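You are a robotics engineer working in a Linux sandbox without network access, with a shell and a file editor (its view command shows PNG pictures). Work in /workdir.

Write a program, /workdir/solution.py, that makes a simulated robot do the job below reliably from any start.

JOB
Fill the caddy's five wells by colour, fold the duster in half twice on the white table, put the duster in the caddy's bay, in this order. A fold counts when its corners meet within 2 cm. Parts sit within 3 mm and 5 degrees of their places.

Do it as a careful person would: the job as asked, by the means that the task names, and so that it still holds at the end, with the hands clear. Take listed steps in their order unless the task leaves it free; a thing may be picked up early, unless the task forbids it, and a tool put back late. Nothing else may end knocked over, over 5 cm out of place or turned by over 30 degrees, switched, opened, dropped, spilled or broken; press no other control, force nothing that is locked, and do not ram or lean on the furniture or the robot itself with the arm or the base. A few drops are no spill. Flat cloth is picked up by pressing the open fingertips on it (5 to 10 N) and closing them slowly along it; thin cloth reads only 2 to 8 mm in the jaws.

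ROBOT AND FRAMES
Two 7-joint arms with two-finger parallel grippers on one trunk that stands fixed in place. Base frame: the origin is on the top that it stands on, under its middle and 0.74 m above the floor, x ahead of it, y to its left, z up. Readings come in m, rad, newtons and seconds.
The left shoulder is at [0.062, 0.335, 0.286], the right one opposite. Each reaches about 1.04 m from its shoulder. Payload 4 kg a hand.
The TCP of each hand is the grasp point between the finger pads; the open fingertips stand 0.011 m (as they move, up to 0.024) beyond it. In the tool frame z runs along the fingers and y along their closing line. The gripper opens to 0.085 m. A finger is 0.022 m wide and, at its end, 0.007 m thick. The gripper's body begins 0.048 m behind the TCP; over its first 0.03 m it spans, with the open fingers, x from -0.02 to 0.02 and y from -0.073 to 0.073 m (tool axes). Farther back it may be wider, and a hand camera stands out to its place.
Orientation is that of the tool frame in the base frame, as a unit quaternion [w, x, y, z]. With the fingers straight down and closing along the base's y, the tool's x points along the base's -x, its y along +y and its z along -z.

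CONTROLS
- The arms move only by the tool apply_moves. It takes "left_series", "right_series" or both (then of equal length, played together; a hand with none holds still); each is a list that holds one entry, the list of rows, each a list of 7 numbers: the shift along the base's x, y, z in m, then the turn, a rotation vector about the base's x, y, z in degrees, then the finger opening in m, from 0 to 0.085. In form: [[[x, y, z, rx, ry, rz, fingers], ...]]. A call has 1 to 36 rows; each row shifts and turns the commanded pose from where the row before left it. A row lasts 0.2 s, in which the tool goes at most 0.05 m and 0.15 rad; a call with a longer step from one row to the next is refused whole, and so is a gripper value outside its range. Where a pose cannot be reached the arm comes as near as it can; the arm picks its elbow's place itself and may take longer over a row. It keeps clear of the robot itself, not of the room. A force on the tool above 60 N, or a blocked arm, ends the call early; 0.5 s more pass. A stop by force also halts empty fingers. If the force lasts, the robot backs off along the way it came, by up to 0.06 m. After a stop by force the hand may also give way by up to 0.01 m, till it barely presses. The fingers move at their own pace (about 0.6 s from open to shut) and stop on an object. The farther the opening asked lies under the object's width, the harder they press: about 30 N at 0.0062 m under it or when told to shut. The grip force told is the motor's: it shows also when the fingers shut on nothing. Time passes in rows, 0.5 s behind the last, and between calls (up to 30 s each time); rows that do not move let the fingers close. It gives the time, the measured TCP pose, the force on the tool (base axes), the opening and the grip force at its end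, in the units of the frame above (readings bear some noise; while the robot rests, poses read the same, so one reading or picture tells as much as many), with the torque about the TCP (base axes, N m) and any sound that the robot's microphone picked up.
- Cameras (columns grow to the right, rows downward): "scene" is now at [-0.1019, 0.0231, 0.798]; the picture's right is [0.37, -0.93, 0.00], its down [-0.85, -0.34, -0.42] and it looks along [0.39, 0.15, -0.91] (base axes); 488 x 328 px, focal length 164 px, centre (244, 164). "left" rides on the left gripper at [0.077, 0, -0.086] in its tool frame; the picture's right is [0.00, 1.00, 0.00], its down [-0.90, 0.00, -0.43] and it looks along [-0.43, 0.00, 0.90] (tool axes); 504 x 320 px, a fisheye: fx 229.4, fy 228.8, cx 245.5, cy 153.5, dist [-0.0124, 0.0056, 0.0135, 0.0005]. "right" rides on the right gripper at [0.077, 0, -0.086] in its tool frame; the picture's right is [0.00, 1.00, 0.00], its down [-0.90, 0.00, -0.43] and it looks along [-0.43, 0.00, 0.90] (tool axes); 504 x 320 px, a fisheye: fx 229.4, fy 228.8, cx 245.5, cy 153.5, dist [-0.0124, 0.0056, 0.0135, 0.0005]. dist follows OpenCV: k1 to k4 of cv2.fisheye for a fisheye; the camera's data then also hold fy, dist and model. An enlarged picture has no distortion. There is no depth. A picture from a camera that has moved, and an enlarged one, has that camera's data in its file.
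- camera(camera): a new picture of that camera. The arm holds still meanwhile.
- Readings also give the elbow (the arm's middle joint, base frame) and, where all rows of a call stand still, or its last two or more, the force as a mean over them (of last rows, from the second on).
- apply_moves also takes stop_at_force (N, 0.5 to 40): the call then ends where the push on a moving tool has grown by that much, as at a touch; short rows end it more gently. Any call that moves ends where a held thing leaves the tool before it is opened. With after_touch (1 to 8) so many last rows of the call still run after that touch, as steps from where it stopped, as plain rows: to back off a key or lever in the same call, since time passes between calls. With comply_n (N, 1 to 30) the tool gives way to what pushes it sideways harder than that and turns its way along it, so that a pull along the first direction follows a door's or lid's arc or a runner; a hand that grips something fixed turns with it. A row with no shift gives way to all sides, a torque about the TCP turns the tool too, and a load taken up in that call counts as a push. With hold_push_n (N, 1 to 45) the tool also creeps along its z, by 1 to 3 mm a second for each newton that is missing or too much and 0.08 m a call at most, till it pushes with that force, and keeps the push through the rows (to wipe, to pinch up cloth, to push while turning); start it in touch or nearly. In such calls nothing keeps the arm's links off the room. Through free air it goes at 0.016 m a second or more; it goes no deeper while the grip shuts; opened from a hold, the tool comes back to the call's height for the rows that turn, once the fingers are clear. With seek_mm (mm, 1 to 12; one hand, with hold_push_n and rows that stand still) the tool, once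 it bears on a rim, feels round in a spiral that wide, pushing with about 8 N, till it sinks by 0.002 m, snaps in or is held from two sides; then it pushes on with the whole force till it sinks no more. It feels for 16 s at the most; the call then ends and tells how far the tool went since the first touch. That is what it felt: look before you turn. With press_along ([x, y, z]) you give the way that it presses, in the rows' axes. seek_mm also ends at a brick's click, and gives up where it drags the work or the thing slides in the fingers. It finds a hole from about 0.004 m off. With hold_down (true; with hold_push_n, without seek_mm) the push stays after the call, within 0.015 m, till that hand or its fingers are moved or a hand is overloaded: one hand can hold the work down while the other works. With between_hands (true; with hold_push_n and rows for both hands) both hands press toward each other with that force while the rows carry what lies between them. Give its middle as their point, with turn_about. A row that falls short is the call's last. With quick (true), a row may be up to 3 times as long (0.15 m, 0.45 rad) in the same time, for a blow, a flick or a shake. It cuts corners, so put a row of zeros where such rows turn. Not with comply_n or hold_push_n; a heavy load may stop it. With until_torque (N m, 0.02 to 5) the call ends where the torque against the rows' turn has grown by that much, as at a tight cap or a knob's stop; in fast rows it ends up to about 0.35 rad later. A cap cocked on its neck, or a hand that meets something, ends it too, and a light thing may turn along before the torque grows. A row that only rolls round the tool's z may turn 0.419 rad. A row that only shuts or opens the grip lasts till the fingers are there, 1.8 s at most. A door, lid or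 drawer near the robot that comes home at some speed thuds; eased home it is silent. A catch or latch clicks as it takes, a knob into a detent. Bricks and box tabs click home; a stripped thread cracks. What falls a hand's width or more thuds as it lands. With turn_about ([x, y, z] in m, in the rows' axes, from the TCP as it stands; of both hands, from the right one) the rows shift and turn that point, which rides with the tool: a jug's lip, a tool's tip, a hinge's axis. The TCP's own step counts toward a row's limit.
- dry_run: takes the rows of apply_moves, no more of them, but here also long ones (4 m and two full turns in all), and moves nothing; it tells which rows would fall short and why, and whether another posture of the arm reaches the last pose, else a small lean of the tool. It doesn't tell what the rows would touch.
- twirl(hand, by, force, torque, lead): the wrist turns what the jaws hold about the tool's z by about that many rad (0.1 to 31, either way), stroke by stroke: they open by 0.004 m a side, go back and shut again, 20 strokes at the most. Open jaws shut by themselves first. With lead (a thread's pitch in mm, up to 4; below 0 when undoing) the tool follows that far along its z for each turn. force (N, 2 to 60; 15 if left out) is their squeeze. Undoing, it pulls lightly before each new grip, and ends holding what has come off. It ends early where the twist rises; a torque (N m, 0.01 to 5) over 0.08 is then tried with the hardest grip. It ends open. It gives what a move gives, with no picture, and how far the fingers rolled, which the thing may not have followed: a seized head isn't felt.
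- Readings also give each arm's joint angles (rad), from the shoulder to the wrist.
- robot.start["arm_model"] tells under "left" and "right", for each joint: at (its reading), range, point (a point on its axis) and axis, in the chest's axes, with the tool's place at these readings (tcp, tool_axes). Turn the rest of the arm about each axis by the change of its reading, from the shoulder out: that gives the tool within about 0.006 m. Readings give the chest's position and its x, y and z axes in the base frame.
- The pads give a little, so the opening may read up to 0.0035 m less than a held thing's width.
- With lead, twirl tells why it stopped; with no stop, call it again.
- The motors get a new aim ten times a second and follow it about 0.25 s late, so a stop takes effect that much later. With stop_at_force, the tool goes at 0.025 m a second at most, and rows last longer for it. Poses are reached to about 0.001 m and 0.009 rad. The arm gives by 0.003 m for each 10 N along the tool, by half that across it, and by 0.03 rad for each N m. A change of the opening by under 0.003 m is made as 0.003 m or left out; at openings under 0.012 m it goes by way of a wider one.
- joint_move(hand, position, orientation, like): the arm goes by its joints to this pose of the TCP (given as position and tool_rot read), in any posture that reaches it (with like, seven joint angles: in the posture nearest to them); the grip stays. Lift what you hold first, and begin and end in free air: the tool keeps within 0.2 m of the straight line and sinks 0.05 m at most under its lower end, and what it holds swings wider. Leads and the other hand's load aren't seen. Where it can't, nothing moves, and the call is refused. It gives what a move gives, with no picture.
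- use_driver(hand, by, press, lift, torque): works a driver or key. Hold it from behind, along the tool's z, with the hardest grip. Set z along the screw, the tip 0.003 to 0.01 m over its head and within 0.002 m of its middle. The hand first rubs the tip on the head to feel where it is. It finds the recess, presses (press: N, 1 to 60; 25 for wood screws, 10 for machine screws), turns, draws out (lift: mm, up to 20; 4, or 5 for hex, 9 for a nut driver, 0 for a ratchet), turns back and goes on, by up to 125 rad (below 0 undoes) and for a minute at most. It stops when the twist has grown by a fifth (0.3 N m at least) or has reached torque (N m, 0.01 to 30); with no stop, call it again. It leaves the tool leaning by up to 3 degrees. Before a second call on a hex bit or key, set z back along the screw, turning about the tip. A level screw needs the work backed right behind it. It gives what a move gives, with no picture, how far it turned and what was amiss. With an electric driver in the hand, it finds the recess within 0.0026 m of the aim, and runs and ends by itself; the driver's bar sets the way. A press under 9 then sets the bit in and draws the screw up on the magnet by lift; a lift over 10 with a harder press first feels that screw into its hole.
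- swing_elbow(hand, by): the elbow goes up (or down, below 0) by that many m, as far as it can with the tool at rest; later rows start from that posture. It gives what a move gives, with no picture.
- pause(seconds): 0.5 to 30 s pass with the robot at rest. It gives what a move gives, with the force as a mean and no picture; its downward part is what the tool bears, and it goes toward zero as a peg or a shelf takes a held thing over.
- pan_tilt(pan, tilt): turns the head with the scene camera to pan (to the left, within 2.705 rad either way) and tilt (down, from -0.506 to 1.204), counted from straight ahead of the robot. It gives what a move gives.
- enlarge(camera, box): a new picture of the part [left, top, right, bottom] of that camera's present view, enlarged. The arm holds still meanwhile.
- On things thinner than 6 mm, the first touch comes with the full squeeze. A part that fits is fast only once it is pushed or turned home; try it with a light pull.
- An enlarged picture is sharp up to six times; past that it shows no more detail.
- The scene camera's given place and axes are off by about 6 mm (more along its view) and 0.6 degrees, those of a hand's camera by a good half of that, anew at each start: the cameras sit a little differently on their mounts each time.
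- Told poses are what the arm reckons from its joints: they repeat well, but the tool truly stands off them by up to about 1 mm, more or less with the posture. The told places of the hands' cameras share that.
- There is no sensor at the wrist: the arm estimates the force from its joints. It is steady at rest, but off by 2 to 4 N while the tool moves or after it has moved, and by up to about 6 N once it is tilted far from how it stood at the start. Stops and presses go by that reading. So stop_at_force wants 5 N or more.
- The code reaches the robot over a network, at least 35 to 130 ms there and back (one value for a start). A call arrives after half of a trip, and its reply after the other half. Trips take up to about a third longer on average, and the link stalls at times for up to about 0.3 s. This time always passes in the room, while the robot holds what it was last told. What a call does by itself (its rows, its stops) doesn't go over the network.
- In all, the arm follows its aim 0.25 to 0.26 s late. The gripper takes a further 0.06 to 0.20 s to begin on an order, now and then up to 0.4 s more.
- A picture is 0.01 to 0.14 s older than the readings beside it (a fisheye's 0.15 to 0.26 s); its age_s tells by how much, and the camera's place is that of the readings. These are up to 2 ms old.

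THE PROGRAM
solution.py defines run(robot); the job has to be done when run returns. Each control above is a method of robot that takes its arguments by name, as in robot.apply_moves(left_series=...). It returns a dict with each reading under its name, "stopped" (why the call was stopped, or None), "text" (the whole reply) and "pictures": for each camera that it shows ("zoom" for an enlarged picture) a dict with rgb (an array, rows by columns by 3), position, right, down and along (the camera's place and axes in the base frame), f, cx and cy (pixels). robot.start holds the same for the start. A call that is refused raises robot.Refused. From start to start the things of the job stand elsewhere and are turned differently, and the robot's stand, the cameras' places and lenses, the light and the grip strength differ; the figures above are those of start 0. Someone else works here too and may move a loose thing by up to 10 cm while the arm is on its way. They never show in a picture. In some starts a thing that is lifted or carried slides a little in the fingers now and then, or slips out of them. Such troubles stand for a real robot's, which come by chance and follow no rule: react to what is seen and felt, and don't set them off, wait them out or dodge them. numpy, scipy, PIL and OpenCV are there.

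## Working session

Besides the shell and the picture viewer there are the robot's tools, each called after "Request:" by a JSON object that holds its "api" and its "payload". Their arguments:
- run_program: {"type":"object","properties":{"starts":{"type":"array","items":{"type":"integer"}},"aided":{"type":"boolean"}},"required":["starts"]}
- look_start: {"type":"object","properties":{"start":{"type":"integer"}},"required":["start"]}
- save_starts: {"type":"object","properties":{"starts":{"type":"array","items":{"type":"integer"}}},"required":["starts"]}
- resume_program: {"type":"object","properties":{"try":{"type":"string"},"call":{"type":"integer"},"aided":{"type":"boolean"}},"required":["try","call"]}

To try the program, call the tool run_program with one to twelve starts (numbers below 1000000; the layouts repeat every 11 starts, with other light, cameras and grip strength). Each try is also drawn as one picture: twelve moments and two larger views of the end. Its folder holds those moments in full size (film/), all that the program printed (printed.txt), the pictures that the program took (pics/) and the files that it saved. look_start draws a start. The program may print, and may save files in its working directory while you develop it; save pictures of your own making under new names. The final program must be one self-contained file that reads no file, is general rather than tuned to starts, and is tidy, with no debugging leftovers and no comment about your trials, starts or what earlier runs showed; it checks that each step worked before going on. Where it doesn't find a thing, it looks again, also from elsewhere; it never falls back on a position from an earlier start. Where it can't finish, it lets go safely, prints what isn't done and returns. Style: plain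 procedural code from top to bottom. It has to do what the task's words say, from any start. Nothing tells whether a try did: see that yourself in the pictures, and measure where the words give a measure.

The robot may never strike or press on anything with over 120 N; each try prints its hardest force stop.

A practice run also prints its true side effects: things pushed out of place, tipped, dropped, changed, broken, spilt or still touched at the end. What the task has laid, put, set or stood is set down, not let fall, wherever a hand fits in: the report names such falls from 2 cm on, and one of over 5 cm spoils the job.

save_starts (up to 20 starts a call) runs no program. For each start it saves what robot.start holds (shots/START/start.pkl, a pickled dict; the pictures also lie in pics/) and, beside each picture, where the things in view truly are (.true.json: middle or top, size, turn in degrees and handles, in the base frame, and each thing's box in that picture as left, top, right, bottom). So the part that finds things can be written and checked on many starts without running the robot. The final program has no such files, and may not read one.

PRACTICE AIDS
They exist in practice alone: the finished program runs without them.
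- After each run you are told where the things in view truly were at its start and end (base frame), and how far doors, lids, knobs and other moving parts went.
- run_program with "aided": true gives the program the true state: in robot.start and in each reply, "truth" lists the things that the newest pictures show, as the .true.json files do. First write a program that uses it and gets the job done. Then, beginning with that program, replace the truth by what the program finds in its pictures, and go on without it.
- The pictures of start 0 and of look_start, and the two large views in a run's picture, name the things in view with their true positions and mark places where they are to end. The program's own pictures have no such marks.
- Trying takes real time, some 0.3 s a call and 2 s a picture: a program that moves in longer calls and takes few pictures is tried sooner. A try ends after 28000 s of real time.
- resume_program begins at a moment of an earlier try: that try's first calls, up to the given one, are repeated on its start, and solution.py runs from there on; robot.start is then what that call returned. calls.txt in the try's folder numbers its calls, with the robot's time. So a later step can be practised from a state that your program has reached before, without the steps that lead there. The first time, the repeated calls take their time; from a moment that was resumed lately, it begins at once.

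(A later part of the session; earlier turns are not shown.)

View /workdir/pics/m.png

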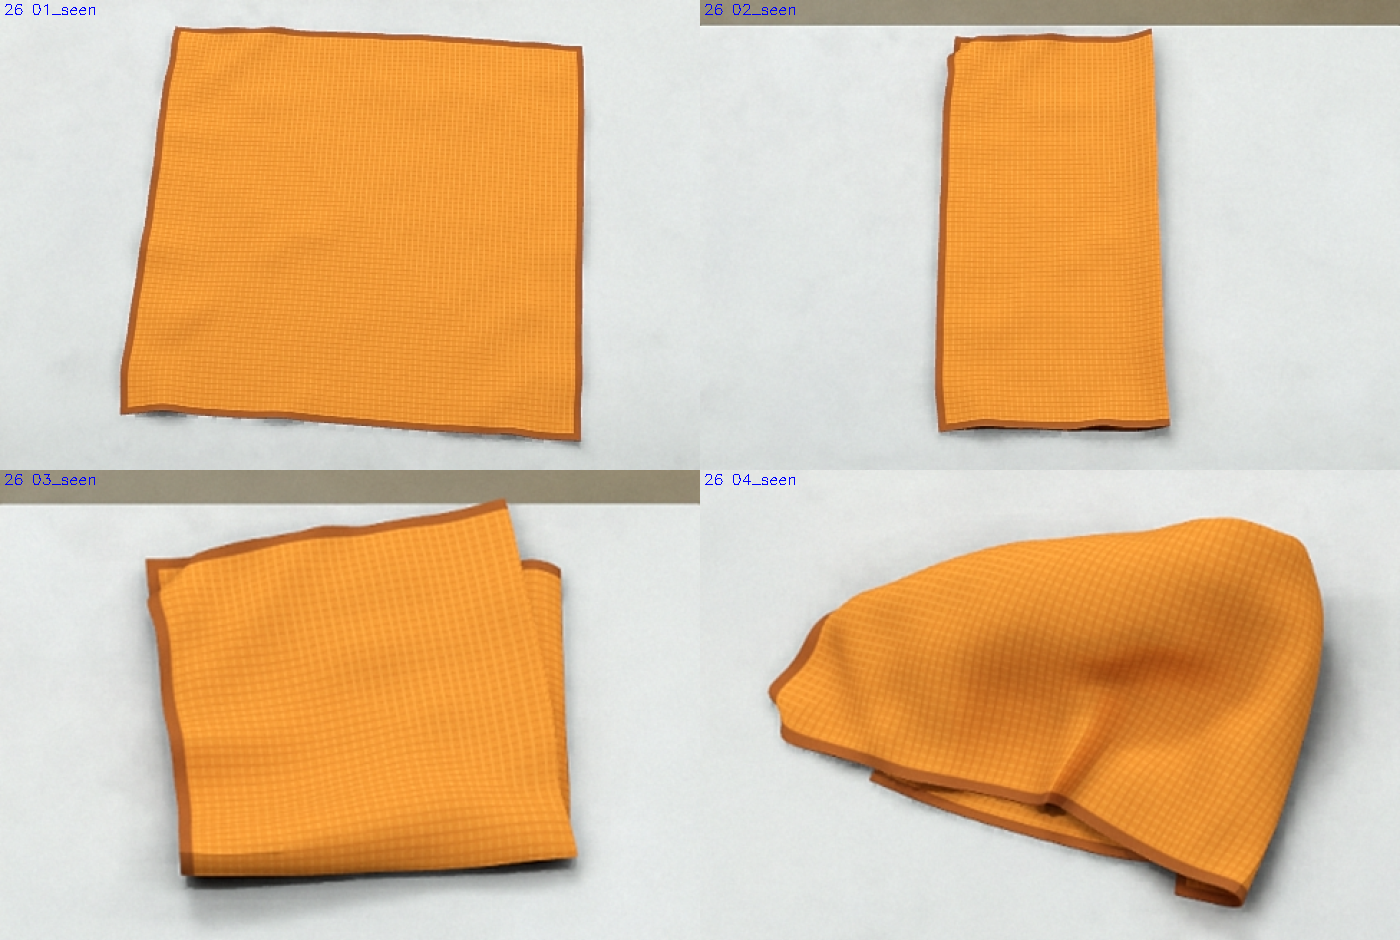

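```bash
cd /workdir; cp -r src dev/src_078; cat dev/fake.py dev/q6.py; cat src/d_table.py; cat src/c_see.py
```

```text
__name__='x'
exec(open('/workdir/dev/tv.py').read())
import time
np.set_printoptions(precision=3,suppress=True,linewidth=200)
def trace(*a):
    if a[0] not in('pinched',): print('   ',*a)
def in_reach(p): return True
def play(paths,**k):
    for h,p in paths.items():
        rows=np.array(rows_of(S['aim'][h],p)); assert np.linalg.norm(rows[:,:3],axis=1).max()<0.05 and np.linalg.norm(rows[:,3:6],axis=1).max()<8.6,rows
        S['aim'][h]=p[-1].copy()
    return True
def rest(*a): pass
def unmoved(s): return True
def raise_elbow(h): pass
def width(h): return 0.0035
def peek(*a): pass
def follow_caddy(p): return False
def look(h,pts=None): return None
def state(d):
    S.clear(); S.update(pickle.load(open('/workdir/runs/'+d+'/wells.pkl','rb'))); S.update({"heap": np.zeros((0, 4)), "tried": [], "shares": [], "laid by": [], "touch-ups": 0,'variant':1}); S['now']['stopped']=None
    S["brink"] = (np.array([S['edge']-0.22, 0.45]), -90) if S['wall'] else (np.array([S["edge"], 0.0]), 180)
    S["ledge"] = (np.array([-0.09,0]),0) if S['wall'] else S['brink']
    for h in HANDS: S['aim'][h]=parked(h)
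def rect(back_mid,way,length,depth):
    half=length/2*left_of(way); return back_mid+np.array([-half,half,half-depth*way,-half-depth*way])
def glance(*a): pass
exec(open('/workdir/dev/fake.py').read())
def creases_of(seen,tips):
    m=[{"spot":(a+b)/2,"inward":left_of(unit(b-a))} for a,b in zip(tips,np.roll(tips,-1,axis=0))]
    return sorted(zip(m,m[2:]),key=lambda pair: abs(pair[0]["inward"][0]))
for d in sys.argv[1:]:
    state(d); print(d,S['edge'],S['wall'],bay_frame())
    way=toward(S['brink'][1]); t0=time.time()
    sheet=rect(S['brink'][0]+0.335*way,way,SIDE,SIDE)
    plan=plan_first_fold(None,[{'tip':t} for t in sheet]); print(' fold1',plan and len(plan['stops']),round(time.time()-t0,1)); t0=time.time()
    if not plan: continue
    print([{h:p[3:6].round().tolist() for h,p in s.items()} for s in plan['stops']])
    mid=np.mean([p[:2] for p in plan['stops'][-1].values()],axis=0)
    strip=rect(mid+0.01*plan['way'],plan['way'],SIDE,SIDE/2)
    plan=plan_second_fold(strip); print(' fold2',plan and len(plan['stops']),round(time.time()-t0,1)); t0=time.time()
    if not plan: continue
    print([{h:p[3:6].round().tolist() for h,p in s.items()} for s in plan['stops']])
    mid=np.mean([p[:2] for p in plan['stops'][-1].values()],axis=0)
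    pack=rect(mid+0.02*plan['way'],plan['way'],SIDE/2,SIDE/2)
    if S['wall']: continue
    for closed in (0,1):
        for h in HANDS: S['aim'][h]=parked(h)
        rec={}
        def trace(*a):
            print('   ',*a); rec[a[0]]=a[1:]
        turn=slide_to_ledge(None,pack,closed); print(' slide',turn,round(time.time()-t0,1)); t0=time.time()
        if turn is None: continue
        tips=moved(pack,*rec['slide'][2:]); plan=plan_at_ledge(tips,closed); print(plan['reach'][-1],plan['lift'][-1]); park(*HANDS)
        print(carry_to_bay(None,plan),round(time.time()-t0,1))
# ---------------------------------------------------------------- the table and what stands on it

LEAFLET = (0.42, 0.134, 0.265)  # the length of its sloping face, how far back the top edge is, and how high


def obstacles(but=None, duster=True):
    """What the tools have to keep clear of, as rows (x, y, radius, height)."""
    rows = [S["tall"], S["heap"]] if duster else [S["tall"]]
    if S["wells"]:
        rows.append(bay_walls())
    for part in PARTS:
        colour = part["colour"]
        if colour in S["wells"]:
            top = WELL_FLOOR + part["height"] if colour in S["filled"] else WELL_TOP
            rows.append([[*S["wells"][colour], part["radius"] + 0.005, top]])
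        if colour in S["loose"] and colour != but:
            foot, axis = S["loose"][colour]
            top = part["height"] if axis[2] > 0.7 else 2 * part["radius"]
            rows.append([[*(foot + axis * part["height"] * t)[:2], part["radius"], top] for t in (0, 0.5, 1)])
    return np.vstack(rows)


def robot_feet():
    """Where the post and the arms stand on the table, as rows (x, y, radius)."""
    return np.array([[0.01, 0, 0.055]] + [[*shoulder[:2], 0.07] for shoulder in S["shoulder"].values()])


def note_heap(pic):
    """Notes where the duster lies, as a thing to keep clear of."""
    cells = MAP[::2, ::2]
    seen = from_above(pic, colour_map(pic, "orange"), cells, 0.025) > 0.5
    places = cells[seen & (cells[..., 0] > -0.1) & (cells[..., 0] < 0.55) & (np.abs(cells[..., 1]) < 0.45)]
    S["heap"] = np.column_stack([places, np.full(len(places), 0.012), np.full(len(places), 0.075)])


def on_leaflet(stands, spots):
    """Points of the leaflet's face for its stands (x, y, heading); spots are (across, up), 0 to 1 on the face."""
    stands = np.atleast_2d(stands)
    front = toward(stands[:, 2]).T[:, None]
    across, up = spots[:, :1] - 0.5, spots[:, 1:]
    flat = stands[:, None, :2] + front * LEAFLET[1] * (0.5 - up) + front[..., ::-1] * [-1, 1] * LEAFLET[0] * across
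    return np.concatenate([flat, np.broadcast_to(LEAFLET[2] * up, flat.shape[:2] + (1,))], axis=2)


def find_leaflet(pic, value):
    """Where the leaflet stands (x, y, the heading of its face), by its print and then by its outline."""
    paper = ndimage.grey_closing(value, 9)
    plain = ndimage.minimum_filter(pic["hsv"][..., 1], 9) < 0.13
    printed = (paper - value > 0.1 * paper) & (paper > 0.78) & plain & (ndimage.maximum_filter(colour_map(pic, "orange"), 7) < 0.3)
    dense = np.clip(ndimage.uniform_filter(printed.astype(float), 11) / 0.15, 0, 1)
    inside = np.array(list(itertools.product(np.linspace(0.06, 0.94, 7), np.linspace(0.1, 0.9, 4))))
    rim = np.array([spot for t in np.linspace(0.04, 0.96, 16) for spot in ((t, 0), (t, 1), (0, t), (1, t))])
    outward = ((rim == 1) * 1.0 - (rim == 0)) / [LEAFLET[0], LEAFLET[2]]

    def shown(image, stands, spots):
        return sample(image, project(pic, on_leaflet(stands, spots)))

    def edges(stand):
        steps = [shown(value, stand, rim + outward * d) for d in (-0.004, 0.004)]
        return np.sqrt(np.minimum(np.abs(steps[0] - steps[1]), 0.25)).mean()

    stands = np.array([(x, y, turn + 180 * (x > 0.2)) for x in np.arange(-0.25, 0.56, 0.02)
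                       for y in np.arange(-0.7, 0.71, 0.03) for turn in range(-56, 57, 8)])
    scores = shown(dense, stands, inside).mean(1) - shown(dense, stands, (rim + 0.04 * outward)[::5]).mean(1)
    rough = stands[np.argmax(scores)]
    near = rough + list(itertools.product(np.arange(-0.03, 0.031, 0.006), np.arange(-0.04, 0.041, 0.008), range(-8, 9, 2)))
    stand, clear = climb(edges, max(near, key=edges), [0.003, 0.004, 1])
    trace("leaflet", rough, scores.max(), stand, clear)
    return stand if scores.max() > 0.35 else None


def open_edge(pic, inland, nearest, farthest, band):
    """Where the table ends when coming from the heading inland, between those distances, and how plainly it does."""
    steps, way = np.arange(nearest, farthest, 0.001), toward(inland)
    places = -steps[:, None, None] * way + np.arange(*band, 0.01)[:, None] * np.abs(left_of(way))
    value = np.log(from_above(pic, pic["hsv"][..., 2] * (1 - pic["hsv"][..., 1]), places, outside=np.nan) + 0.05)
    fall = np.clip(np.nan_to_num(value[:-12] - value[12:]), -0.5, 0.5).mean(1)
    fall = ndimage.gaussian_filter1d(fall, 3)
    return -steps[np.argmax(fall) + 6] * way, fall.max()


def survey_table(pic):
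    """Finds the table's edges, a wall behind the far one if there is one, and the standing leaflet."""
    pic["pose"] = camera_pose(pic)
    note_heap(pic)
    places = np.dstack(np.meshgrid(np.arange(0.1, 0.85, 0.0025), np.arange(-0.25, 0.25, 0.0025), indexing="ij"))
    x = places[..., 0]
    saturation, value = (from_above(pic, pic["hsv"][..., k], places) for k in (1, 2))
    white = np.median(value[(x < 0.35) & (saturation < 0.15)])
    duster = (from_above(pic, colour_map(pic, "orange"), places) > 0.3) & (x < 0.4)
    top = ((saturation < 0.15) & (value > 0.7 * white) | duster).mean(1)
    S["edge"] = x[np.argmax((top < 0.4) & (x[:, 0] > 0.3)), 0] - 0.005

    board = ndimage.grey_closing(value, 9)
    wall = (board - value > 0.13 * board)[(x > S["edge"] + 0.1) & (value > 0)].mean() > 0.03
    rows = [[S["edge"] + 0.015, y, 0.015, 1.0] for y in np.arange(-0.9, 0.9, 0.02)] if wall else []
    if wall:
        sides = {inland: open_edge(pic, inland, 0.38, 0.6, (-0.05, 0.5)) for inland in (90, -90)}
        inland = max(sides, key=lambda inland: sides[inland][1])
        S["brink"] = (sides[inland][0] + [S["edge"] - 0.22, 0], inland)
        S["ledge"] = (open_edge(pic, 0, 0.04, 0.2, (-0.4, 0.4))[0], 0)
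    else:
        S["brink"] = S["ledge"] = (open_edge(pic, 180, S["edge"] - 0.04, S["edge"] + 0.04, (-0.3, 0.3))[0], 180)
    S["wall"], S["leaflet"] = wall, find_leaflet(pic, pic["hsv"][..., 2] / white)
    if S["leaflet"] is not None:
        spots = np.array(list(itertools.product(np.linspace(0, 1, 22), np.linspace(-0.04, 1, 14))))
        spots = np.vstack([spots, [(t, up) for t in np.linspace(0, 1, 22) for up in (1.2, 1.4)]])
        rows += [[x, y, 0.006, min(z + 0.02, 0.275)] for x, y, z in on_leaflet(S["leaflet"], spots)[0]]
    S["tall"] = np.reshape(rows, (-1, 4))
    trace("table", S["edge"], wall, S["brink"], S["ledge"])


def drop_risk(poses, load):
    """What a slip on this way would cost: falls from high up, near an edge or onto other things."""
    xy = poses[:, :2]
    things = obstacles()
    things = np.vstack([things[things[:, 3] < 0.5, :3], robot_feet() + [0, 0, 0.06]])
    beside = (np.linalg.norm(xy[:, None] - things[:, :2], axis=2) - things[:, 2]).min(1)
    brink = 0 if S["wall"] else np.clip((xy[:, 0] - S["edge"] + 0.14) / 0.1, 0, 2) ** 2
    fall = poses[:, 2] - load
    return np.sum(fall * 25 + np.clip(1 - beside / 0.06, 0, 1) * 3 + brink * (2 + fall * 60))


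# ---------------------------------------------------------------- cameras and colours

HUES = {"purple": 262, "yellow": 49, "green": 130, "red": 0, "blue": 220, "orange": 25}
HUE_SPREAD = {"purple": 22, "yellow": 12, "green": 35, "red": 12, "blue": 18, "orange": 14}


def camera_pose(pic):
    """Place and axes (rows: right, down, along) of a picture's camera, with its mount's correction."""
    axes = np.array([pic["right"], pic["down"], pic["along"]], float)
    fix = S["mount"][pic["camera"]]
    return pic["position"] + fix[:3] @ axes, Rotation.from_rotvec(fix[3:]).as_matrix() @ axes


def bend(pic, theta):
    k = pic["dist"]
    t2 = theta * theta
    return theta * (1 + t2 * (k[0] + t2 * (k[1] + t2 * (k[2] + t2 * k[3]))))


def project(pic, points):
    """Pixels (column, row) of points given in the base frame."""
    place, axes = pic["pose"]
    c = (np.asarray(points, float) - place) @ axes.T
    if pic.get("model") == "fisheye":
        r = np.hypot(c[..., 0], c[..., 1]) + 1e-12
        scale = bend(pic, np.minimum(np.arctan2(r, c[..., 2]), 1.5)) / r
    else:
        scale = 1 / np.maximum(c[..., 2], 1e-6)
    return c[..., :2] * scale[..., None] * [pic["f"], pic.get("fy", pic["f"])] + pic["middle"]


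def rays(pic, pixels):
    """Unit directions in the base frame of the lines of sight through pixels."""
    m = (np.asarray(pixels, float) - pic["middle"]) / [pic["f"], pic.get("fy", pic["f"])]
    r = np.linalg.norm(m, axis=-1) + 1e-12
    theta = np.arctan(r)
    if pic.get("model") == "fisheye":
        theta = r.copy()
        for _ in range(6):
            theta = theta * r / bend(pic, theta)
    d = np.concatenate([m * (np.sin(theta) / r)[..., None], np.cos(theta)[..., None]], axis=-1)
    return d @ pic["pose"][1]


def on_level(pic, pixels, z):
    """Where the lines of sight through pixels meet the level z."""
    d, place = rays(pic, pixels), pic["pose"][0]
    return place + d * ((z - place[2]) / np.minimum(d[..., 2], -1e-3))[..., None]


def sample(image, pixels, outside=0.0):
    return ndimage.map_coordinates(image, [pixels[..., 1], pixels[..., 0]], order=1, cval=outside)


def prepare(pic, camera):
    """Adds to a picture its corrected pose and its white-balanced hue, saturation and value."""
    pic = dict(pic, camera=camera, middle=np.array([pic["cx"], pic["cy"]]) - 0.5)
    pic["pose"] = camera_pose(pic)
    rgb = cv2.GaussianBlur(pic["rgb"].astype(np.float32), (0, 0), 0.6) + 1
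    top = rgb.max(2)
    pale = 1 - rgb.min(2) / top < 0.25
    if camera not in S["white"] and pale.sum() > 500:
        white = np.median(rgb[pale & (top >= np.percentile(top[pale], 60))], axis=0)
        S["white"][camera] = white / white.mean()
    pic["balanced"] = (rgb / S["white"].get(camera, 1.0) / 255).astype(np.float32)
    pic["hsv"] = cv2.cvtColor(pic["balanced"], cv2.COLOR_RGB2HSV)
    return pic


def colour_map(pic, colour):
    """How much each pixel is of the colour, from 0 to 1."""
    if colour not in pic:
        h, s, v = np.moveaxis(pic["hsv"], 2, 0)
        near = np.clip(2.5 * (1.2 - np.abs(wrap(h - HUES[colour])) / HUE_SPREAD[colour]), 0, 1)
        pale = {"orange": 0.42, "yellow": 0.3, "green": 0.1}.get(colour, 0.17)
        dark = 0.14 if colour == "yellow" else 0.06
        pic[colour] = near * np.clip((s - pale) / 0.17, 0, 1) * np.clip((v - dark) / 0.06, 0, 1)
    return pic[colour]


def look(camera, points=None):
    """A new picture; with points, an enlarged one of the part of the view that holds them."""
    if points is None:
        return prepare(S["robot"].camera(camera=camera)["pictures"][camera], camera)
    lens = S["lens"][camera]
    place, axes = camera_pose(lens)
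    if camera != "scene":
        turn = measured_axes(camera) @ lens["tool"].T
        place, axes = S["now"][camera + "_position"] + turn @ (place - lens["tcp"]), axes @ turn.T
    pixels = project(dict(lens, pose=(place, axes)), np.reshape(points, (-1, 3)))
    size = np.array(lens["rgb"].shape[1::-1])
    low, high = np.clip(pixels.min(0), 0, size - 40), np.clip(pixels.max(0), 40, size)
    middle, half = (low + high) / 2, np.maximum(high - low, 40) / 2
    box = np.concatenate([np.maximum(middle - half, 0), np.minimum(middle + half, size)])
    reply = S["robot"].enlarge(camera=camera, box=[int(round(edge)) for edge in box])
    return prepare(reply["pictures"]["zoom"], camera)


def around(xy, reach, low=0.0, high=0.0):
    """Points on the rims of an upright cylinder."""
    ring = np.asarray(xy)[:2] + reach * toward(np.arange(0, 360, 15)).T
    return np.array([at(p, z) for z in (low, high) for p in ring])


def from_above(pic, image, places, z=0.0, outside=0.0):
    """What image shows at places (an array of x, y) on the level z."""
    points = np.concatenate([places, np.full(places.shape[:-1] + (1,), z)], axis=-1)
    return sample(image, project(pic, points), outside)


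def square(middle, reach, cell):
    steps = np.arange(-reach, reach + cell / 2, cell)
    return np.dstack(np.meshgrid(middle[0] + steps, middle[1] + steps, indexing="ij"))


def climb(score, start, steps):
    """The parameters near start at which score is highest."""
    start, steps = np.asarray(start, float), np.asarray(steps, float)
    simplex = np.vstack([np.zeros(len(start)), np.eye(len(start))])
    best = optimize.minimize(lambda u: -score(start + u * steps), simplex[0], method="Nelder-Mead",
                             options={"initial_simplex": simplex, "xatol": 0.02, "fatol": 1e-3})
    return start + best.x * steps, -best.fun


def calibrate(camera, sightings):
    """Corrects a camera's mount from sightings (picture, pixel, key, z, place or None)."""
    keys = sorted({key for _, _, key, _, place in sightings if place is None})
    first = [next(on_level(p, pixel, z)[:2] for p, pixel, k, z, _ in sightings if k == key) for key in keys]
    prior = np.array([0.006] * 3 + [0.01] * 3) * (1.0 if camera == "scene" else 0.6)

    def misses(u):
        S["mount"][camera] = u[:6]
        out = [u[:6] / prior]
        for pic, pixel, key, z, place in sightings:
            pic["pose"] = camera_pose(pic)
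            place = u[6:].reshape(-1, 2)[keys.index(key)] if place is None else place
            out.append((on_level(pic, pixel, z)[:2] - place) / 0.0007)
        return np.concatenate(out)

    start = np.concatenate([S["mount"][camera]] + first)
    best = optimize.least_squares(misses, start, loss="soft_l1" if keys else "cauchy", f_scale=3.0, x_scale=0.001).x
    misses(best)
    return dict(zip(keys, best[6:].reshape(-1, 2)))


def view(hand, target, away, slant, turns):
    """Brings the hand's camera to look at target, slant off the vertical, from the first turn that fits."""
    outward = heading(np.asarray(target[:2]) - S["shoulder"][hand][:2])
    for turn in turns:
        pose = make_pose((0, 0), 0, outward + turn, slant - 18.0)
        eye = target + away * at(toward(pose[3]) * np.sin(np.radians(slant)), np.cos(np.radians(slant)))
        pose[:3] = eye - axes_of(pose) @ [0.077, 0, -0.086]
        pose = wound(hand, pose)
        if fits(hand, pose, obstacles(), gap=0.02):
            park(other(hand))
            if travel(hand, pose):
                rest()
                return True
    return False
```

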